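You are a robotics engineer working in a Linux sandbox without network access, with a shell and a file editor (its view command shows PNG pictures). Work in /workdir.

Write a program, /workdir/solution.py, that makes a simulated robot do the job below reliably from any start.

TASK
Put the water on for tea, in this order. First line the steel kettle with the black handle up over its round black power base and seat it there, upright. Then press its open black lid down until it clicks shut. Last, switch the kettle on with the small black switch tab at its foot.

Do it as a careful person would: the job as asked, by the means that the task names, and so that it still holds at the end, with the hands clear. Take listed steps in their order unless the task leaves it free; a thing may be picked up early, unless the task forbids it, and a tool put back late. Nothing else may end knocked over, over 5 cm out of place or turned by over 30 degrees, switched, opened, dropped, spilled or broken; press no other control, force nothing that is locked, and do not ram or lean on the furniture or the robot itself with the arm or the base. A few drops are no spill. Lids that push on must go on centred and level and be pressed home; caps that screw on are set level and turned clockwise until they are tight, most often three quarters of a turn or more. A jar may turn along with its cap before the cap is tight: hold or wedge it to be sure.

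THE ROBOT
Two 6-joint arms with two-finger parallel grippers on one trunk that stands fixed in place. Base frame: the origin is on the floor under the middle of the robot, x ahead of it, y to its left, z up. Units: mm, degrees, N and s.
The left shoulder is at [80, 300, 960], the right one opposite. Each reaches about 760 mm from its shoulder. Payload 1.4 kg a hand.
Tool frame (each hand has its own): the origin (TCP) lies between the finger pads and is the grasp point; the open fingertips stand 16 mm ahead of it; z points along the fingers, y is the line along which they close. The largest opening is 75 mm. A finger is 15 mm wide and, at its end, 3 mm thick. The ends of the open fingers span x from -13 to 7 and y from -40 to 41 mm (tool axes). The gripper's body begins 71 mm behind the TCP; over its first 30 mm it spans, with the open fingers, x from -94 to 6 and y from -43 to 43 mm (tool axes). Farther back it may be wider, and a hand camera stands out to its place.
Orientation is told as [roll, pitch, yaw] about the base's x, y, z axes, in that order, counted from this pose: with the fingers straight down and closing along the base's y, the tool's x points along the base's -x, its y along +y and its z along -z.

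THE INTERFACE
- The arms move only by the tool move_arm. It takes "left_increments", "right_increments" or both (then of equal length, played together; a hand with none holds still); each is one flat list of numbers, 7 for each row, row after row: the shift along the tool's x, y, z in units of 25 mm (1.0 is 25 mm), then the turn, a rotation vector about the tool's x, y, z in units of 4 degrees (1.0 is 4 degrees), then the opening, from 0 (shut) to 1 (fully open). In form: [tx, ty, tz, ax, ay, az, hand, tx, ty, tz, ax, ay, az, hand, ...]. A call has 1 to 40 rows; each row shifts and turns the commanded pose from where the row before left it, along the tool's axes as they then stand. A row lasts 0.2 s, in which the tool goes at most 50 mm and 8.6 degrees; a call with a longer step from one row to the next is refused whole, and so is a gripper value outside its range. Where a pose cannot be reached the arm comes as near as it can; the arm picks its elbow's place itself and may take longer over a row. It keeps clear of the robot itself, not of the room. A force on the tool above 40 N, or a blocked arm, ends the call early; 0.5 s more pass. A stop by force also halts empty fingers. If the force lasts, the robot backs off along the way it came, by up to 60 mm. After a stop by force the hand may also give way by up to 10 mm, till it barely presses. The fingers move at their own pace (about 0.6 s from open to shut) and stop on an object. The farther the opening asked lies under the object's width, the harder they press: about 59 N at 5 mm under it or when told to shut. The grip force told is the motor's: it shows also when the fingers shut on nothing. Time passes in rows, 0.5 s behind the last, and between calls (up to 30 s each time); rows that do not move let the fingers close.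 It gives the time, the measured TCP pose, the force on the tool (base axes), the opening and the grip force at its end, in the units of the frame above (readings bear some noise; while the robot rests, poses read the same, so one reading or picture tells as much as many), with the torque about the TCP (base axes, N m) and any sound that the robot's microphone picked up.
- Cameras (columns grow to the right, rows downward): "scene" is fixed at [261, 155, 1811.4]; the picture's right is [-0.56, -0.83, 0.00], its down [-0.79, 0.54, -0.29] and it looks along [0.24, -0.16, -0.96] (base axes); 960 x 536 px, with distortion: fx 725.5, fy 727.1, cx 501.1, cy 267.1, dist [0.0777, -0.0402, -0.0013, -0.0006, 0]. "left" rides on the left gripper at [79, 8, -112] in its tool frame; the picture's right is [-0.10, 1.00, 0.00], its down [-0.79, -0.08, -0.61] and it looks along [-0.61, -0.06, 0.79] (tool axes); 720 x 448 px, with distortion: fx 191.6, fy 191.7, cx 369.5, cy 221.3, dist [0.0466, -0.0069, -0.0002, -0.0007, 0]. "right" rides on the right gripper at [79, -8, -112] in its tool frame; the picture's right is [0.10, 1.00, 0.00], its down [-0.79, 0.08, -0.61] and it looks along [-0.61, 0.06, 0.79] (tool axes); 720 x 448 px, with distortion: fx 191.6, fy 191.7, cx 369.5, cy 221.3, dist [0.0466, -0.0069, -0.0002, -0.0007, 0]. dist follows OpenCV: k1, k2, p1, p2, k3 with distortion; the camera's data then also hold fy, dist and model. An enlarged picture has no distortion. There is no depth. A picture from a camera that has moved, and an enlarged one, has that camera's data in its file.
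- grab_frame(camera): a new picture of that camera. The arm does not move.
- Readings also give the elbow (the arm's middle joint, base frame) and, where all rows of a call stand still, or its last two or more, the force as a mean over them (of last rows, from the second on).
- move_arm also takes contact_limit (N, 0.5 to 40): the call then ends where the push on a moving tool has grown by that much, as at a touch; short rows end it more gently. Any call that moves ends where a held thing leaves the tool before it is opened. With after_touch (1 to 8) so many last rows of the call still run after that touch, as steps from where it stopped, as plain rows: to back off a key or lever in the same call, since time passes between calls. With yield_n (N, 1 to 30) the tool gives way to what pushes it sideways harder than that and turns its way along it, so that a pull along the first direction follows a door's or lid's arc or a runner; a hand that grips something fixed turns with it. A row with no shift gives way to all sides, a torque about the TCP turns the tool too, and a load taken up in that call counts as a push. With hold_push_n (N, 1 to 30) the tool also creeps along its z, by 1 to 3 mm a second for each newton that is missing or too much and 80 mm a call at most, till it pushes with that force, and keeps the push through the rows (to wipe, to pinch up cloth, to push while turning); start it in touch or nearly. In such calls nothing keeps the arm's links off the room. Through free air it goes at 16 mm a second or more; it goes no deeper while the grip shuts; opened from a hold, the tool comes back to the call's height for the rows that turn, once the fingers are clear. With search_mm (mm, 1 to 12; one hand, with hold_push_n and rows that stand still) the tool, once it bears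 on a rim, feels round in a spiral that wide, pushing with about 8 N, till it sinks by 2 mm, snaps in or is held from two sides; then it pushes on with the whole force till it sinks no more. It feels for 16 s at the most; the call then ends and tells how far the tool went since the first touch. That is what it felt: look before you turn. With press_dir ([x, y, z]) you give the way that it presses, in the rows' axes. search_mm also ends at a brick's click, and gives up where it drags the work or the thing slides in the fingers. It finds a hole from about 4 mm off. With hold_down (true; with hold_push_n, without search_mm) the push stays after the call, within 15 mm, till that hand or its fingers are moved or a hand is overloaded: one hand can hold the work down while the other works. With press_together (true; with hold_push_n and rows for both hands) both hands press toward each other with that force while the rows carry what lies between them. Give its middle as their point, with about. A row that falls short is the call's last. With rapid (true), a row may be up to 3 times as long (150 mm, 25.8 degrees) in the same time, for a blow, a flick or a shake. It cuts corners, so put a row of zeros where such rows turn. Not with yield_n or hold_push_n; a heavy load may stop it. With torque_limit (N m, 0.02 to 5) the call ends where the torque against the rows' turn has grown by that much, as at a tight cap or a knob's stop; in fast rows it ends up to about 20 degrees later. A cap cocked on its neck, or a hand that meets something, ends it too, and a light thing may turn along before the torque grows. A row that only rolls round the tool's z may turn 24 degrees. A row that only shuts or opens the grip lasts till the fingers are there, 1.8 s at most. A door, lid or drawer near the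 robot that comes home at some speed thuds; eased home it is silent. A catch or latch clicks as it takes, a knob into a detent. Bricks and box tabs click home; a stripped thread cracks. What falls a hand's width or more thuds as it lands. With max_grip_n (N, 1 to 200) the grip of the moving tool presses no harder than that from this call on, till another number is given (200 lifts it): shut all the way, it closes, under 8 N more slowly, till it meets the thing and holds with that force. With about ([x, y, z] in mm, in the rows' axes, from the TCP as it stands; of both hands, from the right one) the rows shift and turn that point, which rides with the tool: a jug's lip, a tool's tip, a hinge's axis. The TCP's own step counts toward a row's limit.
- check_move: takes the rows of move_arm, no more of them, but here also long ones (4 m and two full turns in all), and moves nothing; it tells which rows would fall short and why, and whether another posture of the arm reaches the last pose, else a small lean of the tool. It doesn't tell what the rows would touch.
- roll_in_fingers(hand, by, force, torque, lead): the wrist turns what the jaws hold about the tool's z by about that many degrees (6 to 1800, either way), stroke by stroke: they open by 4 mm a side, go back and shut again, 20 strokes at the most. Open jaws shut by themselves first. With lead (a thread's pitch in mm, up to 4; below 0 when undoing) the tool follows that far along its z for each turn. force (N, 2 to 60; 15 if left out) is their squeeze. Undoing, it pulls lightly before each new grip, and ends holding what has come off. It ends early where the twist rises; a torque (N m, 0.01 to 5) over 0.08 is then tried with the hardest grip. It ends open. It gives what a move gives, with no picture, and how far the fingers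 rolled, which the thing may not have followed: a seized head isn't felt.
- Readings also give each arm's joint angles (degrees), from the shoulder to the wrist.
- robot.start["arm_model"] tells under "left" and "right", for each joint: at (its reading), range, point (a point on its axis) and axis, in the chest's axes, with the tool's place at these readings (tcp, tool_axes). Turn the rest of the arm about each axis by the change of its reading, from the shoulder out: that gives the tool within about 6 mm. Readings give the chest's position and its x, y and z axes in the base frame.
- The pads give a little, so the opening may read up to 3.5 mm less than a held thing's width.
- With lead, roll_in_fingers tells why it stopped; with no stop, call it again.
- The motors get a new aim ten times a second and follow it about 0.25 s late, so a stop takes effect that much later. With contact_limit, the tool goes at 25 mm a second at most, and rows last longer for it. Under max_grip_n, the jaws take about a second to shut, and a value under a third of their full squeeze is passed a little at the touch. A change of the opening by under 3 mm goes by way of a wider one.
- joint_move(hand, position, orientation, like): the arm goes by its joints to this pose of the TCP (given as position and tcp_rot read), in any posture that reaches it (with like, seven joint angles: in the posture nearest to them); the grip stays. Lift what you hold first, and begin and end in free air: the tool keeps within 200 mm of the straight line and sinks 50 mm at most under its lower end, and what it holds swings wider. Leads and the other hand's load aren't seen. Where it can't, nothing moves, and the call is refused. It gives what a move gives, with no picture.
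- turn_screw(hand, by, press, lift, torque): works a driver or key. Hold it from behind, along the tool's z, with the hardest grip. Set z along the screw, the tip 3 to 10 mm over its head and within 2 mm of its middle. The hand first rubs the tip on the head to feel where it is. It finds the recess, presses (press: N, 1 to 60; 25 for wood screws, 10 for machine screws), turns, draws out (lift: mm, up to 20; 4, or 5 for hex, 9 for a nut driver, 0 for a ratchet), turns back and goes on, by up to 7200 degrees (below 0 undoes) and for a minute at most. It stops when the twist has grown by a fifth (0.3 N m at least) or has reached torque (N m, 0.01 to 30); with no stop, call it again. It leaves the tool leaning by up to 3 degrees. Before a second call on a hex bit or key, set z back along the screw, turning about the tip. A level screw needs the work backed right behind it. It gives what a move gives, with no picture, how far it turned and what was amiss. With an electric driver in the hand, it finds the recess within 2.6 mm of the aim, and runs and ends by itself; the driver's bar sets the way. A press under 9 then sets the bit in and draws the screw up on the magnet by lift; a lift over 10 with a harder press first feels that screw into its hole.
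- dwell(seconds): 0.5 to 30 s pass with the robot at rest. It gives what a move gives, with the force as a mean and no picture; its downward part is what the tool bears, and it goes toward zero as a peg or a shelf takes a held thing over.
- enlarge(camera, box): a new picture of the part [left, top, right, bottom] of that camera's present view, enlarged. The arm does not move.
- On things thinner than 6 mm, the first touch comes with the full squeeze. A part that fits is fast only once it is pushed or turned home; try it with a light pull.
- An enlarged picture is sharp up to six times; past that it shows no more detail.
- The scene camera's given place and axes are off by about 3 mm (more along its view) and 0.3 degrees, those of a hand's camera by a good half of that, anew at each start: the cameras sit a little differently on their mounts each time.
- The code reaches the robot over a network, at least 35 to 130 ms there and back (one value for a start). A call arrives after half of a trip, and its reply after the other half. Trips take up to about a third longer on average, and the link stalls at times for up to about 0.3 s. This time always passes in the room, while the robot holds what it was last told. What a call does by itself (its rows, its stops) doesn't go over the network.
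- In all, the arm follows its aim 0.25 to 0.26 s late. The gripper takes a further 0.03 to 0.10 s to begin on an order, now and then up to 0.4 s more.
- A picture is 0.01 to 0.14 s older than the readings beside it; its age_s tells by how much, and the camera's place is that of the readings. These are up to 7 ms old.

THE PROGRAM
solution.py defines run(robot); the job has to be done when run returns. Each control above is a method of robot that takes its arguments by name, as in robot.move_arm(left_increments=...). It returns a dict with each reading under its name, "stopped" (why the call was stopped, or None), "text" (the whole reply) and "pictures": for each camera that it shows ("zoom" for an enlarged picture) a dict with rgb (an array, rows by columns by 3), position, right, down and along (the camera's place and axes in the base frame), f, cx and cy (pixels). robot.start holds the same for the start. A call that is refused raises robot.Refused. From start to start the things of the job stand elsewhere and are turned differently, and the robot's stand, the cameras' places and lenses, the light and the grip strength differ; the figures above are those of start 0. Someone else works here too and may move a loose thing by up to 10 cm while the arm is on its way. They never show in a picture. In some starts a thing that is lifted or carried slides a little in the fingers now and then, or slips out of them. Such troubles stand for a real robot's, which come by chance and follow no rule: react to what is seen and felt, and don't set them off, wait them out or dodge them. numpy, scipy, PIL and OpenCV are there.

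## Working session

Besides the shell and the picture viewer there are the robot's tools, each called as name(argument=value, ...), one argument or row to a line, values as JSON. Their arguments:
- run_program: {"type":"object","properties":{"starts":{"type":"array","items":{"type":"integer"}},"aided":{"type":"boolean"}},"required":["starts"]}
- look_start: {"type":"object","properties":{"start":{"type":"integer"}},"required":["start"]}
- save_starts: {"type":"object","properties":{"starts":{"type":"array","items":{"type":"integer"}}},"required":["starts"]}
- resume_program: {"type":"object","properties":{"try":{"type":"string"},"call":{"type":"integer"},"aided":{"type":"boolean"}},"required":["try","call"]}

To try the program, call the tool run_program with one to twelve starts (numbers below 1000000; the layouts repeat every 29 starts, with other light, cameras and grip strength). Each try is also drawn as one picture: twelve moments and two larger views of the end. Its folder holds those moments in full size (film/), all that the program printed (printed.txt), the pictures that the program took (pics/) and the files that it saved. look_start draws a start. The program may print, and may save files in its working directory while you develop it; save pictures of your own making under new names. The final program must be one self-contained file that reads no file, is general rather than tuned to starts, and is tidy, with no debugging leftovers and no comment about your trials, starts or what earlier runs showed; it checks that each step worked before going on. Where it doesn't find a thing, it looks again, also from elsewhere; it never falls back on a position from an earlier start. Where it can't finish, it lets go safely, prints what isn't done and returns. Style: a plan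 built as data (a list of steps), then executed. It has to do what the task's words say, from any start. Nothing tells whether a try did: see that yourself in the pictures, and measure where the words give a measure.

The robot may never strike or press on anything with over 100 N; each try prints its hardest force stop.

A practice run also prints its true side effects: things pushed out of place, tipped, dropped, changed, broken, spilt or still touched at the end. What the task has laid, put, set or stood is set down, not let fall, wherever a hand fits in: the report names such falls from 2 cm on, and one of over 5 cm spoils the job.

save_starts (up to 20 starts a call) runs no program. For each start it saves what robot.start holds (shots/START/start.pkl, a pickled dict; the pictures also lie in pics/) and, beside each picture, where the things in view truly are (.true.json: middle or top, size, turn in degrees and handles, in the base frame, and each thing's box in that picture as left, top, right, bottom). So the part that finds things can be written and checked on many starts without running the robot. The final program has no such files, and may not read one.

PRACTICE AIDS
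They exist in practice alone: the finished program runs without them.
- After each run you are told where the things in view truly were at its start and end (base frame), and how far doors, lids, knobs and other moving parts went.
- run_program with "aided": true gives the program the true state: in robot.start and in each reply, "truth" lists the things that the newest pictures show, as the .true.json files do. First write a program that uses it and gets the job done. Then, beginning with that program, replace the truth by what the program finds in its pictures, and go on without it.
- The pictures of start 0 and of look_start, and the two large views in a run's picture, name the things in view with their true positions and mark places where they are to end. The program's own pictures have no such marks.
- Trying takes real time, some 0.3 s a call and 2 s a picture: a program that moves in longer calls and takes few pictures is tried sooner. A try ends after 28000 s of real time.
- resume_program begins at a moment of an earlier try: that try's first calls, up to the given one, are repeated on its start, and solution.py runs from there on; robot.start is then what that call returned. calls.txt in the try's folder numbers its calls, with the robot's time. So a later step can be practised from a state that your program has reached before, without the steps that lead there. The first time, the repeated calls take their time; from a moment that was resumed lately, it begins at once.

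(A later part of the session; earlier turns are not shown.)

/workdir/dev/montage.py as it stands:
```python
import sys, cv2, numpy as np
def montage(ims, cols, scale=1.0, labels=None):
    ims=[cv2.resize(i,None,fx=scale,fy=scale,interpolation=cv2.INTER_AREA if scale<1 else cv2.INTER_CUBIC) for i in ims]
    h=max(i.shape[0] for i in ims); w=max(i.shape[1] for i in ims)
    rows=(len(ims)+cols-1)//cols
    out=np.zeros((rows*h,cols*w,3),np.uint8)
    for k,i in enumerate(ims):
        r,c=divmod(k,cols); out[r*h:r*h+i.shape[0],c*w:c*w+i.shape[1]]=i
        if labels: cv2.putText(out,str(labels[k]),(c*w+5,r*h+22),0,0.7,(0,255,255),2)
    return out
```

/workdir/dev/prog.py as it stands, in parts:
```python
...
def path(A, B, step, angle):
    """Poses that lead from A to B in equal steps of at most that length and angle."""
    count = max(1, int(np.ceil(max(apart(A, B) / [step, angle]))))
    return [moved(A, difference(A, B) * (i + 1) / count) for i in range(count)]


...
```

run_program(
  starts=[132,133,134,135,145,146,147,148,149,150],
)

```text
start 132: the program ran to its end; ended at 105 s after 116 calls; force stops 0; side effects: none; picture: runs/060_start132/film.png
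truly, at the start (base frame, mm): kettle middle [546.0, -49.0, 858.0], turned -159.0 degrees; kettle base top [725.0, 182.0, 777.0], turned -45.0 degrees; kettle lid middle [526.0, -57.0, 1016.0], turned to 81.8 degrees (shut 0.0, open 82.0); kettle switch middle [488.0, 32.0, 782.0], turned to 0.0 degrees (shut 0.0, open 14.0); gym card middle [668.0, -201.0, 761.0], turned -130.0 degrees; library card middle [721.0, -254.0, 761.0], turned -135.0 degrees; kettle base middle [725.0, 182.0, 771.0], turned 46.0 degrees; old drive middle [799.0, -318.0, 765.0], turned -50.0 degrees; card shredder power button middle [822.0, -182.0, 930.0], slid to -0.0 (shut 0.0, open 2.0)
truly, at the end (base frame, mm): kettle middle [698.0, 164.0, 874.0], turned -144.0 degrees; kettle lid middle [721.0, 180.0, 975.0], turned to -0.0 degrees (shut 0.0, open 82.0); kettle switch middle [623.0, 227.0, 789.0], turned to 14.0 degrees (shut 0.0, open 14.0); kettle base middle [725.0, 182.0, 771.0], turned 45.0 degrees; gym card middle [668.0, -201.0, 761.0], turned -130.0 degrees; library card middle [721.0, -254.0, 761.0], turned -135.0 degrees
truly, parts that move: kettle lid turns from 0 (shut) to 82 (open) degrees: 81.8 at the start, -0 to 81.9 on the way, -0 at the end; kettle switch turns from 0 (shut) to 14 (open) degrees: 0 at the start, 0 to 14 on the way, 14 at the end; card shredder power button slides from 0 (shut) to 2 (open) mm: -0 at the start, -0 to -0 on the way, -0 at the end
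The kettle is on its base, shut and switched on.

start 133: the program ran to its end; ended at 100 s after 111 calls; force stops 0; side effects: none; picture: runs/060_start133/film.png
truly, at the start (base frame, mm): kettle middle [546.0, -67.0, 858.0], turned -135.0 degrees; kettle base top [690.0, 211.0, 777.0], turned 40.0 degrees; kettle lid middle [531.0, -83.0, 1016.0], turned to 81.8 degrees (shut 0.0, open 82.0); kettle switch middle [461.0, -16.0, 782.0], turned to 0.0 degrees (shut 0.0, open 14.0); gym card middle [664.0, -197.0, 761.0], turned -130.0 degrees; kettle base middle [690.0, 211.0, 771.0], turned 130.0 degrees; library card middle [717.0, -250.0, 761.0], turned -135.0 degrees; old drive middle [799.0, -318.0, 765.0], turned -50.0 degrees; card shredder power button middle [822.0, -182.0, 930.0], slid to -0.0 (shut 0.0, open 2.0)
truly, at the end (base frame, mm): kettle middle [666.0, 191.0, 874.0], turned -142.0 degrees; kettle lid middle [688.0, 208.0, 975.0], turned to -0.0 degrees (shut 0.0, open 82.0); kettle switch middle [589.0, 252.0, 789.0], turned to 14.0 degrees (shut 0.0, open 14.0); kettle base middle [690.0, 211.0, 771.0], turned 130.0 degrees; gym card middle [664.0, -197.0, 761.0], turned -130.0 degrees; library card middle [717.0, -250.0, 761.0], turned -135.0 degrees
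truly, parts that move: kettle lid turns from 0 (shut) to 82 (open) degrees: 81.8 at the start, -0 to 82 on the way, -0 at the end; kettle switch turns from 0 (shut) to 14 (open) degrees: 0 at the start, 0 to 14 on the way, 14 at the end; card shredder power button slides from 0 (shut) to 2 (open) mm: -0 at the start, -0 to -0 on the way, -0 at the end; drive dock erase button slides from 0 (shut) to 2 (open) mm: -0 at the start, -0 to -0 on the way, -0 at the end
The kettle is on its base, shut and switched on.

start 134: the program ran to its end; ended at 113 s after 109 calls; force stops 0; side effects: none; picture: runs/060_start134/film.png
truly, at the start (base frame, mm): kettle middle [519.0, -54.0, 858.0], turned 130.0 degrees; kettle base top [701.0, 134.0, 777.0], turned 137.0 degrees; kettle lid middle [505.0, -38.0, 1016.0], turned to 81.8 degrees (shut 0.0, open 82.0); kettle switch middle [578.0, 26.0, 782.0], turned to 0.0 degrees (shut 0.0, open 14.0); gym card middle [664.0, -197.0, 761.0], turned -130.0 degrees; library card middle [717.0, -250.0, 761.0], turned -135.0 degrees; kettle base middle [701.0, 134.0, 771.0], turned -134.0 degrees; old drive middle [799.0, -318.0, 765.0], turned -50.0 degrees; card shredder power button middle [822.0, -182.0, 930.0], slid to -0.0 (shut 0.0, open 2.0)
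truly, at the end (base frame, mm): kettle middle [676.0, 117.0, 874.0], turned -148.0 degrees; kettle base top [701.0, 134.0, 777.0], turned 136.0 degrees; kettle lid middle [700.0, 131.0, 975.0], turned to -0.0 degrees (shut 0.0, open 82.0); kettle switch middle [606.0, 186.0, 789.0], turned to 14.0 degrees (shut 0.0, open 14.0); kettle base middle [701.0, 134.0, 771.0], turned -134.0 degrees; gym card middle [664.0, -197.0, 761.0], turned -130.0 degrees; card shredder middle [834.0, -85.0, 860.0], turned -45.0 degrees; library card middle [717.0, -250.0, 761.0], turned -135.0 degrees
truly, parts that move: kettle lid turns from 0 (shut) to 82 (open) degrees: 81.8 at the start, -0 to 81.8 on the way, -0 at the end; kettle switch turns from 0 (shut) to 14 (open) degrees: 0 at the start, 0 to 14 on the way, 14 at the end; card shredder power button slides from 0 (shut) to 2 (open) mm: -0 at the start, -0 to -0 on the way, -0 at the end
The kettle is on its base, shut and switched on.

start 135: the program ran to its end; ended at 98 s after 110 calls; force stops 0; side effects: none; picture: runs/060_start135/film.png
truly, at the start (base frame, mm): kettle middle [484.0, -41.0, 858.0], turned 149.0 degrees; kettle base top [660.0, 155.0, 777.0], turned 63.0 degrees; kettle lid middle [465.0, -31.0, 1016.0], turned to 81.8 degrees (shut 0.0, open 82.0); kettle switch middle [513.0, 54.0, 782.0], turned to 0.0 degrees (shut 0.0, open 14.0); gym card middle [581.0, -185.0, 761.0], turned -130.0 degrees; library card middle [634.0, -238.0, 761.0], turned -135.0 degrees; kettle base middle [660.0, 155.0, 771.0], turned 153.0 degrees; old drive middle [764.0, -354.0, 765.0], turned -50.0 degrees; card shredder power button middle [787.0, -217.0, 930.0], slid to -0.0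 (shut 0.0, open 2.0); card shredder middle [799.0, -120.0, 860.0], turned -45.0 degrees
truly, at the end (base frame, mm): kettle middle [633.0, 138.0, 874.0], turned -148.0 degrees; kettle lid middle [657.0, 152.0, 975.0], turned to -0.0 degrees (shut 0.0, open 82.0); kettle switch middle [563.0, 207.0, 789.0], turned to 14.0 degrees (shut 0.0, open 14.0); kettle base middle [660.0, 155.0, 771.0], turned 153.0 degrees; gym card middle [581.0, -185.0, 761.0], turned -130.0 degrees; library card middle [634.0, -238.0, 761.0], turned -135.0 degrees; old drive middle [764.0, -354.0, 765.0], turned -50.0 degrees
truly, parts that move: kettle lid turns from 0 (shut) to 82 (open) degrees: 81.8 at the start, -0 to 81.9 on the way, -0 at the end; kettle switch turns from 0 (shut) to 14 (open) degrees: 0 at the start, 0 to 14 on the way, 14 at the end; card shredder power button slides from 0 (shut) to 2 (open) mm: -0 at the start, -0 to -0 on the way, -0 at the end
The kettle is on its base, shut and switched on.

start 145: the program ran to its end; ended at 97 s after 107 calls; force stops 0; side effects: none; picture: runs/060_start145/film.png
truly, at the start (base frame, mm): kettle middle [522.0, -43.0, 858.0], turned -135.0 degrees; kettle base top [627.0, 175.0, 777.0], turned -145.0 degrees; kettle lid middle [507.0, -58.0, 1016.0], turned to 81.8 degrees (shut 0.0, open 82.0); kettle switch middle [436.0, 9.0, 782.0], turned to 0.0 degrees (shut 0.0, open 14.0); kettle base middle [627.0, 175.0, 771.0], turned -55.0 degrees; gym card middle [639.0, -173.0, 761.0], turned -130.0 degrees; library card middle [692.0, -226.0, 761.0], turned -135.0 degrees; old drive middle [764.0, -283.0, 765.0], turned -50.0 degrees; card shredder power button middle [787.0, -146.0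, 930.0], slid to -0.0 (shut 0.0, open 2.0)
truly, at the end (base frame, mm): kettle middle [601.0, 156.0, 874.0], turned -146.0 degrees; kettle lid middle [625.0, 171.0, 975.0], turned to -0.0 degrees (shut 0.0, open 82.0); kettle switch middle [529.0, 223.0, 789.0], turned to 14.0 degrees (shut 0.0, open 14.0); kettle base middle [627.0, 175.0, 771.0], turned -55.0 degrees; gym card middle [639.0, -173.0, 761.0], turned -130.0 degrees; library card middle [692.0, -226.0, 761.0], turned -135.0 degrees
truly, parts that move: kettle lid turns from 0 (shut) to 82 (open) degrees: 81.8 at the start, -0 to 82 on the way, -0 at the end; kettle switch turns from 0 (shut) to 14 (open) degrees: 0 at the start, 0 to 14 on the way, 14 at the end; card shredder power button slides from 0 (shut) to 2 (open) mm: -0 at the start, -0 to -0 on the way, -0 at the end; drive dock erase button slides from 0 (shut) to 2 (open) mm: -0 at the start, -0 to -0 on the way, -0 at the end
The kettle is on its base, shut and switched on.

start 146: the program ran to its end; ended at 117 s after 133 calls; force stops 0; side effects: none; picture: runs/060_start146/film.png
truly, at the start (base frame, mm): kettle middle [494.0, -86.0, 858.0], turned -135.0 degrees; kettle base top [718.0, 118.0, 777.0], turned 172.0 degrees; kettle lid middle [479.0, -102.0, 1016.0], turned to 81.8 degrees (shut 0.0, open 82.0); kettle switch middle [409.0, -35.0, 782.0], turned to 0.0 degrees (shut 0.0, open 14.0); gym card middle [612.0, -216.0, 761.0], turned -130.0 degrees; library card middle [665.0, -269.0, 761.0], turned -135.0 degrees; kettle base middle [718.0, 118.0, 771.0], turned -98.0 degrees
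truly, at the end (base frame, mm): kettle middle [690.0, 101.0, 874.0], turned -150.0 degrees; kettle lid middle [715.0, 115.0, 975.0], turned to -0.0 degrees (shut 0.0, open 82.0); kettle switch middle [623.0, 172.0, 789.0], turned to 14.0 degrees (shut 0.0, open 14.0); kettle base middle [718.0, 118.0, 771.0], turned -98.0 degrees; gym card middle [612.0, -216.0, 761.0], turned -130.0 degrees; library card middle [665.0, -269.0, 761.0], turned -135.0 degrees
truly, parts that move: kettle lid turns from 0 (shut) to 82 (open) degrees: 81.8 at the start, -0 to 81.9 on the way, -0 at the end; kettle switch turns from 0 (shut) to 14 (open) degrees: 0 at the start, 0 to 14 on the way, 14 at the end; card shredder power button slides from 0 (shut) to 2 (open) mm: -0 at the start, -0 to -0 on the way, -0 at the end
The kettle is on its base, shut and switched on.

start 147: the program ran to its end; ended at 107 s after 112 calls; force stops 0; side effects: none; picture: runs/060_start147/film.png
truly, at the start (base frame, mm): kettle middle [516.0, -70.0, 858.0], turned -176.0 degrees; kettle base top [709.0, 127.0, 777.0], turned -25.0 degrees; kettle lid middle [494.0, -72.0, 1016.0], turned to 81.8 degrees (shut 0.0, open 82.0); kettle switch middle [485.0, 25.0, 782.0], turned to 0.0 degrees (shut 0.0, open 14.0); gym card middle [676.0, -208.0, 761.0], turned -130.0 degrees; library card middle [729.0, -261.0, 761.0], turned -135.0 degrees; kettle base middle [709.0, 127.0, 771.0], turned 65.0 degrees; old drive middle [799.0, -389.0, 765.0], turned -50.0 degrees; card shredder power button middle [822.0, -252.0, 930.0], slid to -0.0 (shut 0.0, open 2.0)
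truly, at the end (base frame, mm): kettle middle [683.0, 108.0, 874.0], turned -150.0 degrees; kettle base top [709.0, 127.0, 777.0], turned -25.0 degrees; kettle lid middle [707.0, 122.0, 975.0], turned to -0.0 degrees (shut 0.0, open 82.0); kettle switch middle [614.0, 179.0, 789.0], turned to 14.0 degrees (shut 0.0, open 14.0); kettle base middle [709.0, 127.0, 771.0], turned 65.0 degrees; gym card middle [676.0, -208.0, 761.0], turned -130.0 degrees; library card middle [729.0, -261.0, 761.0], turned -135.0 degrees
truly, parts that move: kettle lid turns from 0 (shut) to 82 (open) degrees: 81.8 at the start, -0 to 81.9 on the way, -0 at the end; kettle switch turns from 0 (shut) to 14 (open) degrees: 0 at the start, 0 to 14 on the way, 14 at the end; card shredder power button slides from 0 (shut) to 2 (open) mm: -0 at the start, -0 to -0 on the way, -0 at the end
The kettle is on its base, shut and switched on.

start 148: the program ran to its end; ended at 104 s after 109 calls; force stops 0; side effects: none; picture: runs/060_start148/film.png
truly, at the start (base frame, mm): kettle middle [550.0, 77.0, 858.0], turned -149.0 degrees; kettle base top [733.0, 267.0, 777.0], turned -125.0 degrees; kettle lid middle [532.0, 66.0, 1016.0], turned to 81.8 degrees (shut 0.0, open 82.0); kettle switch middle [480.0, 148.0, 782.0], turned to 0.0 degrees (shut 0.0, open 14.0); gym card middle [665.0, -127.0, 761.0], turned -130.0 degrees; kettle base middle [733.0, 267.0, 771.0], turned -35.0 degrees; library card middle [718.0, -180.0, 761.0], turned -135.0 degrees; old drive middle [799.0, -247.0, 765.0], turned -50.0 degrees
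truly, at the end (base frame, mm): kettle middle [712.0, 246.0, 874.0], turned -136.0 degrees; kettle lid middle [732.0, 265.0, 975.0], turned to -0.0 degrees (shut 0.0, open 82.0); kettle switch middle [629.0, 299.0, 789.0], turned to 14.0 degrees (shut 0.0, open 14.0); kettle base middle [733.0, 267.0, 771.0], turned -35.0 degrees
truly, parts that move: kettle lid turns from 0 (shut) to 82 (open) degrees: 81.8 at the start, -0 to 81.9 on the way, -0 at the end; kettle switch turns from 0 (shut) to 14 (open) degrees: 0 at the start, 0 to 14 on the way, 14 at the end; card shredder power button slides from 0 (shut) to 2 (open) mm: -0 at the start, -0 to -0 on the way, -0 at the end
The kettle is on its base, shut and switched on.

start 149: the program ran to its end; ended at 106 s after 111 calls; force stops 0; side effects: none; picture: runs/060_start149/film.png
truly, at the start (base frame, mm): kettle middle [486.0, -35.0, 858.0], turned -167.0 degrees; kettle base top [706.0, 142.0, 777.0], turned 51.0 degrees; kettle lid middle [465.0, -41.0, 1016.0], turned to 81.8 degrees (shut 0.0, open 82.0); kettle switch middle [440.0, 53.0, 782.0], turned to 0.0 degrees (shut 0.0, open 14.0); gym card middle [651.0, -162.0, 761.0], turned -130.0 degrees; library card middle [704.0, -215.0, 761.0], turned -135.0 degrees; kettle base middle [706.0, 142.0, 771.0], turned 141.0 degrees; old drive middle [764.0, -354.0, 765.0], turned -50.0 degrees; card shredder power button middle [787.0, -217.0, 930.0], slid to -0.0 (shut 0.0, open 2.0); card shredder middle [799.0, -120.0, 860.0], turned -45.0 degrees
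truly, at the end (base frame, mm): kettle middle [680.0, 126.0, 874.0], turned -148.0 degrees; kettle lid middle [704.0, 140.0, 975.0], turned to -0.0 degrees (shut 0.0, open 82.0); kettle switch middle [610.0, 195.0, 789.0], turned to 14.0 degrees (shut 0.0, open 14.0); kettle base middle [706.0, 142.0, 771.0], turned 141.0 degrees; gym card middle [651.0, -162.0, 761.0], turned -130.0 degrees; old drive middle [764.0, -354.0, 765.0], turned -50.0 degrees; library card middle [704.0, -215.0, 761.0], turned -135.0 degrees
truly, parts that move: kettle lid turns from 0 (shut) to 82 (open) degrees: 81.8 at the start, -0 to 81.9 on the way, -0 at the end; kettle switch turns from 0 (shut) to 14 (open) degrees: 0 at the start, 0 to 14 on the way, 14 at the end; card shredder power button slides from 0 (shut) to 2 (open) mm: -0 at the start, -0 to -0 on the way, -0 at the end
The kettle is on its base, shut and switched on.

start 150: the program ran to its end; ended at 98 s after 112 calls; force stops 0; side effects: none; picture: runs/060_start150/film.png
truly, at the start (base frame, mm): kettle middle [587.0, 16.0, 858.0], turned -138.0 degrees; kettle base top [720.0, 215.0, 777.0], turned -139.0 degrees; kettle lid middle [571.0, 1.0, 1016.0], turned to 81.8 degrees (shut 0.0, open 82.0); kettle switch middle [504.0, 72.0, 782.0], turned to 0.0 degrees (shut 0.0, open 14.0); kettle base middle [720.0, 215.0, 771.0], turned -49.0 degrees; gym card middle [701.0, -112.0, 761.0], turned -130.0 degrees; library card middle [754.0, -165.0, 761.0], turned -135.0 degrees
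truly, at the end (base frame, mm): kettle middle [695.0, 196.0, 874.0], turned -141.0 degrees; kettle lid middle [717.0, 214.0, 975.0], turned to -0.0 degrees (shut 0.0, open 82.0); kettle switch middle [617.0, 256.0, 789.0], turned to 14.0 degrees (shut 0.0, open 14.0); kettle base middle [720.0, 215.0, 771.0], turned -49.0 degrees
truly, parts that move: kettle lid turns from 0 (shut) to 82 (open) degrees: 81.8 at the start, -0 to 81.9 on the way, -0 at the end; kettle switch turns from 0 (shut) to 14 (open) degrees: 0 at the start, 0 to 14 on the way, 14 at the end; card shredder power button slides from 0 (shut) to 2 (open) mm: -0 at the start, -0 to -0 on the way, -0 at the end
The kettle is on its base, shut and switched on.
```

run_program(
  starts=[151,152,153,20,21,22,23,24,25,26,27,28],
)

```text
start 151: the program ran to its end; ended at 123 s after 117 calls; force stops 0; side effects: none; picture: runs/061_start151/film.png
truly, at the start (base frame, mm): kettle middle [509.0, -57.0, 858.0], turned -135.0 degrees; kettle base top [727.0, 113.0, 777.0], turned -133.0 degrees; kettle lid middle [494.0, -73.0, 1016.0], turned to 81.8 degrees (shut 0.0, open 82.0); kettle switch middle [424.0, -6.0, 782.0], turned to 0.0 degrees (shut 0.0, open 14.0); gym card middle [626.0, -187.0, 761.0], turned -130.0 degrees; library card middle [680.0, -240.0, 761.0], turned -135.0 degrees; kettle base middle [727.0, 113.0, 771.0], turned -43.0 degrees; card shredder power button middle [787.0, -217.0, 930.0], slid to -0.0 (shut 0.0, open 2.0); card shredder middle [799.0, -120.0, 860.0], turned -45.0 degrees
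truly, at the end (base frame, mm): kettle middle [699.0, 98.0, 874.0], turned -150.0 degrees; kettle lid middle [724.0, 111.0, 975.0], turned to -0.0 degrees (shut 0.0, open 82.0); kettle switch middle [631.0, 169.0, 789.0], turned to 14.0 degrees (shut 0.0, open 14.0); kettle base middle [727.0, 113.0, 771.0], turned -43.0 degrees; gym card middle [626.0, -187.0, 761.0], turned -130.0 degrees; library card middle [680.0, -240.0, 761.0], turned -135.0 degrees; card shredder middle [799.0, -120.0, 860.0], turned -45.0 degrees; old drive middle [764.0, -354.0, 765.0], turned -50.0 degrees; card shredder plug middle [946.0, 27.0, 890.0], turned -45.0 degrees
truly, parts that move: kettle lid turns from 0 (shut) to 82 (open) degrees: 81.8 at the start, -0 to 81.9 on the way, -0 at the end; kettle switch turns from 0 (shut) to 14 (open) degrees: 0 at the start, 0 to 14 on the way, 14 at the end; card shredder power button slides from 0 (shut) to 2 (open) mm: -0 at the start, -0 to -0 on the way, -0 at the end
The kettle is on its base, shut and switched on.

start 152: the program ran to its end; ended at 119 s after 123 calls; force stops 0; side effects: none; picture: runs/061_start152/film.png
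truly, at the start (base frame, mm): kettle middle [512.0, -93.0, 858.0], turned 141.0 degrees; kettle base top [704.0, 52.0, 777.0], turned 111.0 degrees; kettle lid middle [495.0, -79.0, 1016.0], turned to 81.8 degrees (shut 0.0, open 82.0); kettle switch middle [554.0, -2.0, 782.0], turned to 0.0 degrees (shut 0.0, open 14.0); gym card middle [622.0, -226.0, 761.0], turned -130.0 degrees; library card middle [675.0, -279.0, 761.0], turned -135.0 degrees; kettle base middle [704.0, 52.0, 771.0], turned -159.0 degrees; old drive middle [799.0, -389.0, 765.0], turned -50.0 degrees; card shredder power button middle [822.0, -252.0, 930.0], slid to -0.0 (shut 0.0, open 2.0)
truly, at the end (base frame, mm): kettle middle [673.0, 38.0, 874.0], turned -155.0 degrees; kettle lid middle [698.0, 50.0, 975.0], turned to -0.0 degrees (shut 0.0, open 82.0); kettle switch middle [612.0, 116.0, 789.0], turned to 14.0 degrees (shut 0.0, open 14.0); kettle base middle [704.0, 52.0, 771.0], turned -159.0 degrees; gym card middle [622.0, -226.0, 761.0], turned -130.0 degrees; library card middle [675.0, -279.0, 761.0], turned -135.0 degrees; card shredder middle [834.0, -156.0, 860.0], turned -45.0 degrees
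truly, parts that move: kettle lid turns from 0 (shut) to 82 (open) degrees: 81.8 at the start, -0 to 81.8 on the way, -0 at the end; kettle switch turns from 0 (shut) to 14 (open) degrees: 0 at the start, 0 to 14 on the way, 14 at the end; card shredder power button slides from 0 (shut) to 2 (open) mm: -0 at the start, -0 to -0 on the way, -0 at the end
The kettle is on its base, shut and switched on.

start 153: the program ran to its end; ended at 107 s after 113 calls; force stops 0; side effects: none; picture: runs/061_start153/film.png
truly, at the start (base frame, mm): kettle middle [555.0, -76.0, 858.0], turned -135.0 degrees; kettle base top [723.0, 160.0, 777.0], turned 48.0 degrees; kettle lid middle [540.0, -92.0, 1016.0], turned to 81.8 degrees (shut 0.0, open 82.0); kettle switch middle [469.0, -25.0, 782.0], turned to 0.0 degrees (shut 0.0, open 14.0); gym card middle [672.0, -206.0, 761.0], turned -130.0 degrees; library card middle [725.0, -259.0, 761.0], turned -135.0 degrees; kettle base middle [723.0, 160.0, 771.0], turned 138.0 degrees; old drive middle [799.0, -318.0, 765.0], turned -50.0 degrees; card shredder power button middle [822.0, -182.0, 930.0], slid to -0.0 (shut 0.0, open 2.0)
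truly, at the end (base frame, mm): kettle middle [697.0, 143.0, 874.0], turned -146.0 degrees; kettle lid middle [720.0, 158.0, 975.0], turned to -0.0 degrees (shut 0.0, open 82.0); kettle switch middle [624.0, 209.0, 789.0], turned to 14.0 degrees (shut 0.0, open 14.0); kettle base middle [723.0, 160.0, 771.0], turned 138.0 degrees; gym card middle [672.0, -206.0, 761.0], turned -130.0 degrees; library card middle [725.0, -259.0, 761.0], turned -135.0 degrees; card shredder middle [834.0, -85.0, 860.0], turned -45.0 degrees
truly, parts that move: kettle lid turns from 0 (shut) to 82 (open) degrees: 81.8 at the start, -0 to 81.9 on the way, -0 at the end; kettle switch turns from 0 (shut) to 14 (open) degrees: 0 at the start, 0 to 14 on the way, 14 at the end; card shredder power button slides from 0 (shut) to 2 (open) mm: -0 at the start, -0 to -0 on the way, -0 at the end; drive dock erase button slides from 0 (shut) to 2 (open) mm: -0 at the start, -0 to -0 on the way, -0 at the end
The kettle is on its base, shut and switched on.

start 20: the program ran to its end; ended at 96 s after 107 calls; force stops 0; side effects: none; picture: runs/061_start20/film.png
truly, at the start (base frame, mm): kettle middle [516.0, -42.0, 858.0], turned 157.0 degrees; kettle base top [660.0, 190.0, 777.0], turned -45.0 degrees; kettle lid middle [496.0, -34.0, 1016.0], turned to 81.8 degrees (shut 0.0, open 82.0); kettle switch middle [532.0, 56.0, 782.0], turned to 0.0 degrees (shut 0.0, open 14.0); kettle base middle [660.0, 190.0, 771.0], turned 45.0 degrees; gym card middle [676.0, -209.0, 761.0], turned -130.0 degrees; library card middle [729.0, -262.0, 761.0], turned -135.0 degrees; old drive middle [799.0, -318.0, 765.0], turned -50.0 degrees; card shredder power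 button middle [822.0, -182.0, 930.0], slid to -0.0 (shut 0.0, open 2.0)
truly, at the end (base frame, mm): kettle middle [638.0, 171.0, 874.0], turned -145.0 degrees; kettle base top [660.0, 190.0, 777.0], turned -45.0 degrees; kettle lid middle [661.0, 186.0, 975.0], turned to -0.0 degrees (shut 0.0, open 82.0); kettle switch middle [564.0, 236.0, 789.0], turned to 14.0 degrees (shut 0.0, open 14.0); kettle base middle [660.0, 190.0, 771.0], turned 45.0 degrees; gym card middle [676.0, -209.0, 761.0], turned -130.0 degrees; library card middle [729.0, -262.0, 761.0], turned -135.0 degrees
truly, parts that move: kettle lid turns from 0 (shut) to 82 (open) degrees: 81.8 at the start, -0 to 82 on the way, -0 at the end; kettle switch turns from 0 (shut) to 14 (open) degrees: 0 at the start, 0 to 14 on the way, 14 at the end; card shredder power button slides from 0 (shut) to 2 (open) mm: -0 at the start, -0 to -0 on the way, -0 at the end
The kettle is on its base, shut and switched on.

start 21: the program ran to its end; ended at 107 s after 110 calls; force stops 0; side effects: none; picture: runs/061_start21/film.png
truly, at the start (base frame, mm): kettle middle [517.0, 44.0, 858.0], turned -134.0 degrees; kettle base top [754.0, 129.0, 777.0], turned 43.0 degrees; kettle lid middle [502.0, 28.0, 1016.0], turned to 81.8 degrees (shut 0.0, open 82.0); kettle switch middle [431.0, 95.0, 782.0], turned to 0.0 degrees (shut 0.0, open 14.0); gym card middle [652.0, -115.0, 761.0], turned -130.0 degrees; library card middle [705.0, -168.0, 761.0], turned -135.0 degrees; kettle base middle [754.0, 129.0, 771.0], turned 133.0 degrees
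truly, at the end (base frame, mm): kettle middle [727.0, 112.0, 874.0], turned -148.0 degrees; kettle lid middle [751.0, 126.0, 975.0], turned to -0.0 degrees (shut 0.0, open 82.0); kettle switch middle [656.0, 180.0, 789.0], turned to 14.0 degrees (shut 0.0, open 14.0); kettle base middle [754.0, 129.0, 771.0], turned 133.0 degrees; card shredder middle [870.0, -49.0, 860.0], turned -45.0 degrees
truly, parts that move: kettle lid turns from 0 (shut) to 82 (open) degrees: 81.8 at the start, -0 to 81.9 on the way, -0 at the end; kettle switch turns from 0 (shut) to 14 (open) degrees: 0 at the start, 0 to 14 on the way, 14 at the end; card shredder power button slides from 0 (shut) to 2 (open) mm: -0 at the start, -0 to -0 on the way, -0 at the end; drive dock erase button slides from 0 (shut) to 2 (open) mm: -0 at the start, -0 to -0 on the way, -0 at the end
The kettle is on its base, shut and switched on.

start 22: the program ran to its end; ended at 119 s after 118 calls; force stops 0; side effects: none; picture: runs/061_start22/film.png
truly, at the start (base frame, mm): kettle middle [576.0, -65.0, 858.0], turned -132.0 degrees; kettle base top [735.0, 151.0, 777.0], turned 135.0 degrees; kettle lid middle [562.0, -81.0, 1016.0], turned to 81.8 degrees (shut 0.0, open 82.0); kettle switch middle [489.0, -18.0, 782.0], turned to 0.0 degrees (shut 0.0, open 14.0); gym card middle [669.0, -202.0, 761.0], turned -130.0 degrees; library card middle [722.0, -255.0, 761.0], turned -135.0 degrees; kettle base middle [735.0, 151.0, 771.0], turned -136.0 degrees; old drive middle [799.0, -318.0, 765.0], turned -50.0 degrees; card shredder power button middle [822.0, -182.0, 930.0], slid to -0.0 (shut 0.0, open 2.0)
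truly, at the end (base frame, mm): kettle middle [707.0, 131.0, 874.0], turned -146.0 degrees; kettle lid middle [730.0, 146.0, 975.0], turned to -0.0 degrees (shut 0.0, open 82.0); kettle switch middle [634.0, 197.0, 789.0], turned to 14.0 degrees (shut 0.0, open 14.0); kettle base middle [735.0, 151.0, 771.0], turned -136.0 degrees; gym card middle [669.0, -202.0, 761.0], turned -130.0 degrees; card shredder middle [834.0, -85.0, 860.0], turned -45.0 degrees; library card middle [722.0, -255.0, 761.0], turned -135.0 degrees
truly, parts that move: kettle lid turns from 0 (shut) to 82 (open) degrees: 81.8 at the start, -0 to 81.9 on the way, -0 at the end; kettle switch turns from 0 (shut) to 14 (open) degrees: 0 at the start, 0 to 14 on the way, 14 at the end; card shredder power button slides from 0 (shut) to 2 (open) mm: -0 at the start, -0 to -0 on the way, -0 at the end; drive dock erase button slides from 0 (shut) to 2 (open) mm: -0 at the start, -0 to -0 on the way, -0 at the end
The kettle is on its base, shut and switched on.

start 23: the program ran to its end; ended at 112 s after 107 calls; force stops 0; side effects: none; picture: runs/061_start23/film.png
truly, at the start (base frame, mm): kettle middle [506.0, -25.0, 858.0], turned -153.0 degrees; kettle base top [705.0, 146.0, 777.0], turned -143.0 degrees; kettle lid middle [487.0, -36.0, 1016.0], turned to 81.8 degrees (shut 0.0, open 82.0); kettle switch middle [442.0, 50.0, 782.0], turned to 0.0 degrees (shut 0.0, open 14.0); gym card middle [607.0, -141.0, 761.0], turned -130.0 degrees; library card middle [660.0, -194.0, 761.0], turned -135.0 degrees; kettle base middle [705.0, 146.0, 771.0], turned -53.0 degrees; old drive middle [799.0, -318.0, 765.0], turned -50.0 degrees; card shredder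 power button middle [822.0, -182.0, 930.0], slid to -0.0 (shut 0.0, open 2.0)
truly, at the end (base frame, mm): kettle middle [679.0, 130.0, 874.0], turned -147.0 degrees; kettle lid middle [703.0, 145.0, 975.0], turned to -0.0 degrees (shut 0.0, open 82.0); kettle switch middle [608.0, 197.0, 789.0], turned to 14.0 degrees (shut 0.0, open 14.0); kettle base middle [705.0, 146.0, 771.0], turned -53.0 degrees; library card middle [660.0, -194.0, 761.0], turned -135.0 degrees; gym card middle [607.0, -141.0, 761.0], turned -130.0 degrees; card shredder middle [834.0, -85.0, 860.0], turned -45.0 degrees
truly, parts that move: kettle lid turns from 0 (shut) to 82 (open) degrees: 81.8 at the start, -0 to 81.8 on the way, -0 at the end; kettle switch turns from 0 (shut) to 14 (open) degrees: 0 at the start, 0 to 14 on the way, 14 at the end; card shredder power button slides from 0 (shut) to 2 (open) mm: -0 at the start, -0 to -0 on the way, -0 at the end
The kettle is on its base, shut and switched on.

start 24: the program ran to its end; ended at 146 s after 145 calls; force stops 0; side effects: none; picture: runs/061_start24/film.png
truly, at the start (base frame, mm): kettle middle [595.0, 11.0, 858.0], turned -164.0 degrees; kettle base top [769.0, 191.0, 777.0], turned 42.0 degrees; kettle lid middle [574.0, 5.0, 1016.0], turned to 81.8 degrees (shut 0.0, open 82.0); kettle switch middle [545.0, 97.0, 782.0], turned to 0.0 degrees (shut 0.0, open 14.0); gym card middle [683.0, -146.0, 761.0], turned -130.0 degrees; library card middle [736.0, -199.0, 761.0], turned -135.0 degrees; kettle base middle [769.0, 191.0, 771.0], turned 132.0 degrees
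truly, at the end (base frame, mm): kettle middle [744.0, 172.0, 874.0], turned -143.0 degrees; kettle lid middle [767.0, 188.0, 975.0], turned to -0.0 degrees (shut 0.0, open 82.0); kettle switch middle [668.0, 234.0, 789.0], turned to 14.0 degrees (shut 0.0, open 14.0); kettle base middle [769.0, 191.0, 771.0], turned 132.0 degrees
truly, parts that move: kettle lid turns from 0 (shut) to 82 (open) degrees: 81.8 at the start, -0 to 81.9 on the way, -0 at the end; kettle switch turns from 0 (shut) to 14 (open) degrees: 0 at the start, 0 to 14 on the way, 14 at the end; card shredder power button slides from 0 (shut) to 2 (open) mm: -0 at the start, -0 to -0 on the way, -0 at the end
The kettle is on its base, shut and switched on.

start 25: the program ran to its end; ended at 103 s after 111 calls; force stops 0; side effects: none; picture: runs/061_start25/film.png
truly, at the start (base frame, mm): kettle middle [490.0, -82.0, 858.0], turned -135.0 degrees; kettle base top [631.0, 143.0, 777.0], turned -109.0 degrees; kettle lid middle [475.0, -98.0, 1016.0], turned to 81.8 degrees (shut 0.0, open 82.0); kettle switch middle [405.0, -31.0, 782.0], turned to 0.0 degrees (shut 0.0, open 14.0); gym card middle [608.0, -212.0, 761.0], turned -130.0 degrees; library card middle [661.0, -265.0, 761.0], turned -135.0 degrees; kettle base middle [631.0, 143.0, 771.0], turned -20.0 degrees; old drive middle [728.0, -318.0, 765.0], turned -50.0 degrees; card shredder power button middle [752.0, -182.0, 930.0], slid to -0.0 (shut 0.0, open 2.0); card shredder middle [764.0, -85.0, 860.0], turned -45.0 degrees; backup drive middle [799.0, -389.0, 765.0], turned -45.0 degrees; drive dock erase button middle [822.0, -260.0, 785.0], slid to -0.0 (shut 0.0, open 2.0)
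truly, at the end (base frame, mm): kettle middle [603.0, 125.0, 874.0], turned -149.0 degrees; kettle lid middle [627.0, 139.0, 975.0], turned to -0.0 degrees (shut 0.0, open 82.0); kettle switch middle [533.0, 195.0, 789.0], turned to 14.0 degrees (shut 0.0, open 14.0); kettle base middle [631.0, 143.0, 771.0], turned -19.0 degrees; gym card middle [608.0, -212.0, 761.0], turned -130.0 degrees; library card middle [661.0, -265.0, 761.0], turned -135.0 degrees; old drive middle [728.0, -318.0, 765.0], turned -50.0 degrees; card shredder middle [764.0, -85.0, 860.0], turned -45.0 degrees
truly, parts that move: kettle lid turns from 0 (shut) to 82 (open) degrees: 81.8 at the start, -0 to 81.9 on the way, -0 at the end; kettle switch turns from 0 (shut) to 14 (open) degrees: 0 at the start, 0 to 14 on the way, 14 at the end; card shredder power button slides from 0 (shut) to 2 (open) mm: -0 at the start, -0 to -0 on the way, -0 at the end; drive dock erase button slides from 0 (shut) to 2 (open) mm: -0 at the start, -0 to -0 on the way, -0 at the end
The kettle is on its base, shut and switched on.

start 26: the program ran to its end; ended at 155 s after 135 calls; force stops 0; side effects: none; picture: runs/061_start26/film.png
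truly, at the start (base frame, mm): kettle middle [596.0, -109.0, 858.0], turned 133.0 degrees; kettle base top [735.0, 88.0, 777.0], turned -67.0 degrees; kettle lid middle [581.0, -93.0, 1016.0], turned to 81.8 degrees (shut 0.0, open 82.0); kettle switch middle [651.0, -26.0, 782.0], turned to 0.0 degrees (shut 0.0, open 14.0); gym card middle [709.0, -242.0, 761.0], turned -130.0 degrees; library card middle [762.0, -295.0, 761.0], turned -135.0 degrees; kettle base middle [735.0, 88.0, 771.0], turned 23.0 degrees
truly, at the end (base frame, mm): kettle middle [707.0, 69.0, 874.0], turned -152.0 degrees; kettle lid middle [732.0, 81.0, 975.0], turned to -0.0 degrees (shut 0.0, open 82.0); kettle switch middle [641.0, 142.0, 789.0], turned to 14.0 degrees (shut 0.0, open 14.0); kettle base middle [735.0, 88.0, 771.0], turned 23.0 degrees; gym card middle [709.0, -242.0, 761.0], turned -130.0 degrees; card shredder middle [870.0, -120.0, 860.0], turned -45.0 degrees
truly, parts that move: kettle lid turns from 0 (shut) to 82 (open) degrees: 81.8 at the start, -0 to 81.9 on the way, -0 at the end; kettle switch turns from 0 (shut) to 14 (open) degrees: 0 at the start, 0 to 14 on the way, 14 at the end; card shredder power button slides from 0 (shut) to 2 (open) mm: -0 at the start, -0 to -0 on the way, -0 at the end
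The kettle is on its base, shut and switched on.

start 27: the program ran to its end; ended at 111 s after 112 calls; force stops 0; side effects: none; picture: runs/061_start27/film.png
truly, at the start (base frame, mm): kettle middle [525.0, -98.0, 858.0], turned -142.0 degrees; kettle base top [657.0, 151.0, 777.0], turned -160.0 degrees; kettle lid middle [508.0, -112.0, 1016.0], turned to 81.8 degrees (shut 0.0, open 82.0); kettle switch middle [446.0, -37.0, 782.0], turned to 0.0 degrees (shut 0.0, open 14.0); gym card middle [643.0, -170.0, 761.0], turned -130.0 degrees; kettle base middle [657.0, 151.0, 771.0], turned -70.0 degrees; library card middle [696.0, -223.0, 761.0], turned -135.0 degrees; old drive middle [764.0, -354.0, 765.0], turned -50.0 degrees; card shredder power button middle [787.0, -217.0, 930.0], slid to -0.0 (shut 0.0, open 2.0); card shredder middle [799.0, -120.0, 860.0], turned -45.0 degrees
truly, at the end (base frame, mm): kettle middle [630.0, 133.0, 874.0], turned -148.0 degrees; kettle lid middle [654.0, 147.0, 975.0], turned to -0.0 degrees (shut 0.0, open 82.0); kettle switch middle [559.0, 201.0, 789.0], turned to 14.0 degrees (shut 0.0, open 14.0); kettle base middle [657.0, 151.0, 771.0], turned -70.0 degrees; gym card middle [643.0, -170.0, 761.0], turned -130.0 degrees; library card middle [696.0, -223.0, 761.0], turned -135.0 degrees; old drive middle [764.0, -354.0, 765.0], turned -50.0 degrees
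truly, parts that move: kettle lid turns from 0 (shut) to 82 (open) degrees: 81.8 at the start, -0 to 81.8 on the way, -0 at the end; kettle switch turns from 0 (shut) to 14 (open) degrees: 0 at the start, 0 to 14 on the way, 14 at the end; card shredder power button slides from 0 (shut) to 2 (open) mm: -0 at the start, -0 to -0 on the way, -0 at the end; drive dock erase button slides from 0 (shut) to 2 (open) mm: -0 at the start, -0 to -0 on the way, -0 at the end
The kettle is on its base, shut and switched on.

start 28: the program ran to its end; ended at 104 s after 114 calls; force stops 0; side effects: none; picture: runs/061_start28/film.png
truly, at the start (base frame, mm): kettle middle [471.0, 5.0, 858.0], turned 167.0 degrees; kettle base top [665.0, 195.0, 777.0], turned -151.0 degrees; kettle lid middle [449.0, 9.0, 1016.0], turned to 81.8 degrees (shut 0.0, open 82.0); kettle switch middle [469.0, 105.0, 782.0], turned to 0.0 degrees (shut 0.0, open 14.0); gym card middle [587.0, -120.0, 761.0], turned -130.0 degrees; library card middle [640.0, -173.0, 761.0], turned -135.0 degrees; kettle base middle [665.0, 195.0, 771.0], turned -61.0 degrees; old drive middle [764.0, -283.0, 765.0], turned -50.0 degrees; card shredder power button middle [787.0, -146.0, 930.0], slid to -0.0 (shut 0.0, open 2.0)
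truly, at the end (base frame, mm): kettle middle [640.0, 177.0, 874.0], turned -144.0 degrees; kettle base top [665.0, 195.0, 777.0], turned -151.0 degrees; kettle lid middle [663.0, 193.0, 975.0], turned to -0.0 degrees (shut 0.0, open 82.0); kettle switch middle [565.0, 241.0, 789.0], turned to 14.0 degrees (shut 0.0, open 14.0); kettle base middle [665.0, 195.0, 771.0], turned -61.0 degrees; library card middle [640.0, -173.0, 761.0], turned -135.0 degrees; gym card middle [587.0, -120.0, 761.0], turned -130.0 degrees
truly, parts that move: kettle lid turns from 0 (shut) to 82 (open) degrees: 81.8 at the start, -0 to 81.8 on the way, -0 at the end; kettle switch turns from 0 (shut) to 14 (open) degrees: 0 at the start, 0 to 14 on the way, 14 at the end; card shredder power button slides from 0 (shut) to 2 (open) mm: -0 at the start, -0 to -0 on the way, -0 at the end
The kettle is on its base, shut and switched on.
```

```bash
cd /workdir && ls runs/061_start24/pics | tail -32 | tr '\n' ' '; ls runs/061_start24/film; for s in 061_start24 061_start26 060_start146; do echo $s; awk '{printf "%s:%s ", $2,substr($4,1,1)}' runs/$s/calls.txt | cut -c1-900; echo; done; cat > dev/t48.py <<'E'
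import glob,cv2,sys,numpy as np
sys.path.insert(0,'/workdir/dev')
from montage import montage
ims=[];lab=[]
for d in sorted(glob.glob('/workdir/runs/06[01]_start*')):
    z=sorted(glob.glob(d+'/pics/*zoom*.png'))[-1]
    im=cv2.imread(z); s=310/max(im.shape[:2]); im=cv2.resize(im,None,fx=s,fy=s,interpolation=cv2.INTER_AREA)
    im=(255*(im/255)**.75).astype(np.uint8)
    c=np.zeros((310,310,3),np.uint8); c[:im.shape[0],:im.shape[1]]=im[:310,:310]; ims.append(c); lab.append(d.split('start')[1])
cv2.imwrite('/workdir/view/seated.png',montage(ims,6,1.,lab))
E
python3 dev/t48.py
```

```text
098_left.json 098_left.png 106_left.json 106_left.png 110_left.json 110_left.png 112_left.json 112_left.png 119_left.json 119_left.png 124_left.json 124_left.png 128_left.json 128_left.png 133_left.json 133_left.png 140_left.json 140_left.png 144_left.json 144_left.png 149_left.json 149_left.png 151_left.json 151_left.png 154_left.json 154_left.png 159_left.json 159_left.png 161_left.json 161_left.png 164_left.json 164_left.png 00_0s.png
01_15s.png
02_22s.png
03_34s.png
04_47s.png
05_58s.png
06_75s.png
07_87s.png
08_103s.png
09_115s.png
10_137s.png
11_146s.png
061_start24
1.1:j 1.3:g 14.8:e 15.3:g 16.9:j 17.9:j 18.9:j 20.0:j 21.0:j 22.0:j 22.2:g 23.6:j 24.6:j 26.4:m 26.5:g 28.5:m 29.4:m 29.6:g 31.2:m 32.0:m 32.2:g 34.1:m 34.2:g 36.3:m 36.4:g 36.8:g 38.0:j 38.9:j 39.8:j 39.9:g 40.5:e 41.7:j 41.8:g 42.3:e 43.5:j 43.6:g 44.0:e 45.2:j 45.4:g 45.9:e 47.0:j 47.1:g 47.6:e 48.7:j 48.8:g 49.3:e 50.5:j 50.6:g 51.0:e 52.2:j 52.3:g 52.7:e 54.0:j 54.2:g 54.7:e 55.8:j 56.0:g 56.4:e 57.5:j 58.4:j 59.2:j 60.1:j 61.0:j 61.9:m 63.7:m 63.9:g 65.5:m 66.8:m 66.9:g 67.4:e 70.1:m 71.2:j 72.2:j 73.1:j 73.2:g 75.4:m 75.5:g 78.0:m 79.2:m 80.5:m 83.0:m 84.4:m 86.5:m 88.3:m 88.5:g 90.0:j 91.0:j 92.0:j 93.0:j 94.1:j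 95.0:j 95.1:g 97.0:m 97.9:m 98.0:g 99.5:m 99.7:g 101.5:m 102.3:m 103.2:m 104.2:m 106.3:m 106.4:g 108.1:m 109.0:j 109.8:j 110.0:g 111.8:m 112.9:m 113.7:m 113.8:g 115.3:m 116.1:m 116.9:m 117.1:g 119.0:m 120.0:m 121.0:m 122.1:m 124.1:m 124.3:g 126.0:m 126.9:j 127.8:j 127.9:g

061_start26
1.1:j 1.2:g 14.7:e 15.0:g 19.3:j 20.3:j 21.3:j 22.2:j 22.3:g 26.3:j 28.1:m 28.1:g 29.5:m 30.3:m 31.1:m 31.1:g 32.5:m 32.6:g 37.0:m 37.8:m 37.8:g 42.7:m 43.5:m 44.3:m 44.3:g 48.6:m 49.6:m 50.4:m 50.4:g 51.8:m 52.6:m 53.4:m 53.5:g 58.7:m 59.9:m 60.0:g 62.0:m 62.0:g 67.1:g 71.2:j 72.0:j 72.8:j 72.9:g 77.1:e 78.2:j 78.3:g 82.3:e 83.6:j 83.6:g 84.1:e 85.1:j 85.2:g 85.6:e 86.8:j 86.8:g 87.3:e 88.3:j 88.4:g 88.8:e 90.0:j 90.0:g 90.4:e 91.5:j 91.5:g 91.9:e 93.1:j 93.2:g 93.5:e 94.7:j 94.8:g 95.1:e 96.3:j 96.3:g 96.8:e 98.0:j 98.1:g 98.5:e 99.6:j 100.4:j 101.2:j 102.2:j 103.0:j 104.0:m 105.7:m 105.8:g 107.4:m 108.4:m 108.5:g 108.9:e 111.4:m 112.5:j 113.4:j 114.3:j 115.1:j 115.2:g 117.2:m 117.9:m 118.7:m 118.8:g 121.3:m 122.5:m 123.4:m 125.8:m 127.2:m 129.2:m 131.0:m 131.1:g 132.4:j 133.4:j 134.3:j 135.3:j 136.1:j 136.2:g 137.7:m 137.8:g 138.9:m 139.6:m 140.4:m 140.5:g 141.4:m 142.2:m 143.0:m 143.

060_start146
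1.1:j 1.1:g 13.4:e 13.6:g 15.1:j 16.1:j 17.1:j 18.0:j 18.9:j 19.9:j 19.9:g 21.2:j 22.1:j 23.9:m 23.9:g 25.5:m 26.3:m 27.0:m 27.1:g 28.6:m 29.3:m 30.1:m 30.1:g 31.8:m 31.8:g 33.0:m 33.0:g 34.9:m 34.9:g 35.2:g 36.1:j 36.9:j 37.7:j 37.7:g 38.0:e 39.0:j 39.0:g 39.3:e 40.3:j 40.4:g 40.6:e 41.7:j 41.7:g 42.0:e 43.0:j 43.1:g 43.4:e 44.4:j 44.4:g 44.7:e 45.8:j 45.9:g 46.1:e 47.3:j 47.4:g 47.6:e 48.7:j 48.7:g 49.0:e 50.1:j 50.1:g 50.4:e 51.4:j 51.5:g 51.8:e 52.8:j 53.6:j 54.4:j 55.1:j 55.9:j 56.7:m 58.4:m 58.5:g 60.0:m 60.9:m 61.0:g 61.3:e 63.6:m 64.6:j 65.5:j 66.4:j 67.3:j 68.2:j 68.3:g 69.9:m 70.7:m 71.4:m 71.5:g 72.4:m 72.4:g 74.8:m 75.9:m 77.1:m 79.2:m 80.5:m 82.5:m 84.2:m 84.3:g 85.7:j 86.6:j 87.5:j 88.5:j 89.4:j 90.2:j 90.3:g 95.8:m 96.6:m 97.4:m 97.4:g 98.4:m 99.1:m 99.9:m 99.9:g 101.0:m 101.7:m 102.5:m 102.5:g 103.8:m 103.9:g 104.9:m 105.8:m 106.6:m 106.6:g 107.5:m 108.3:m 109.1:m 109.1:g
```

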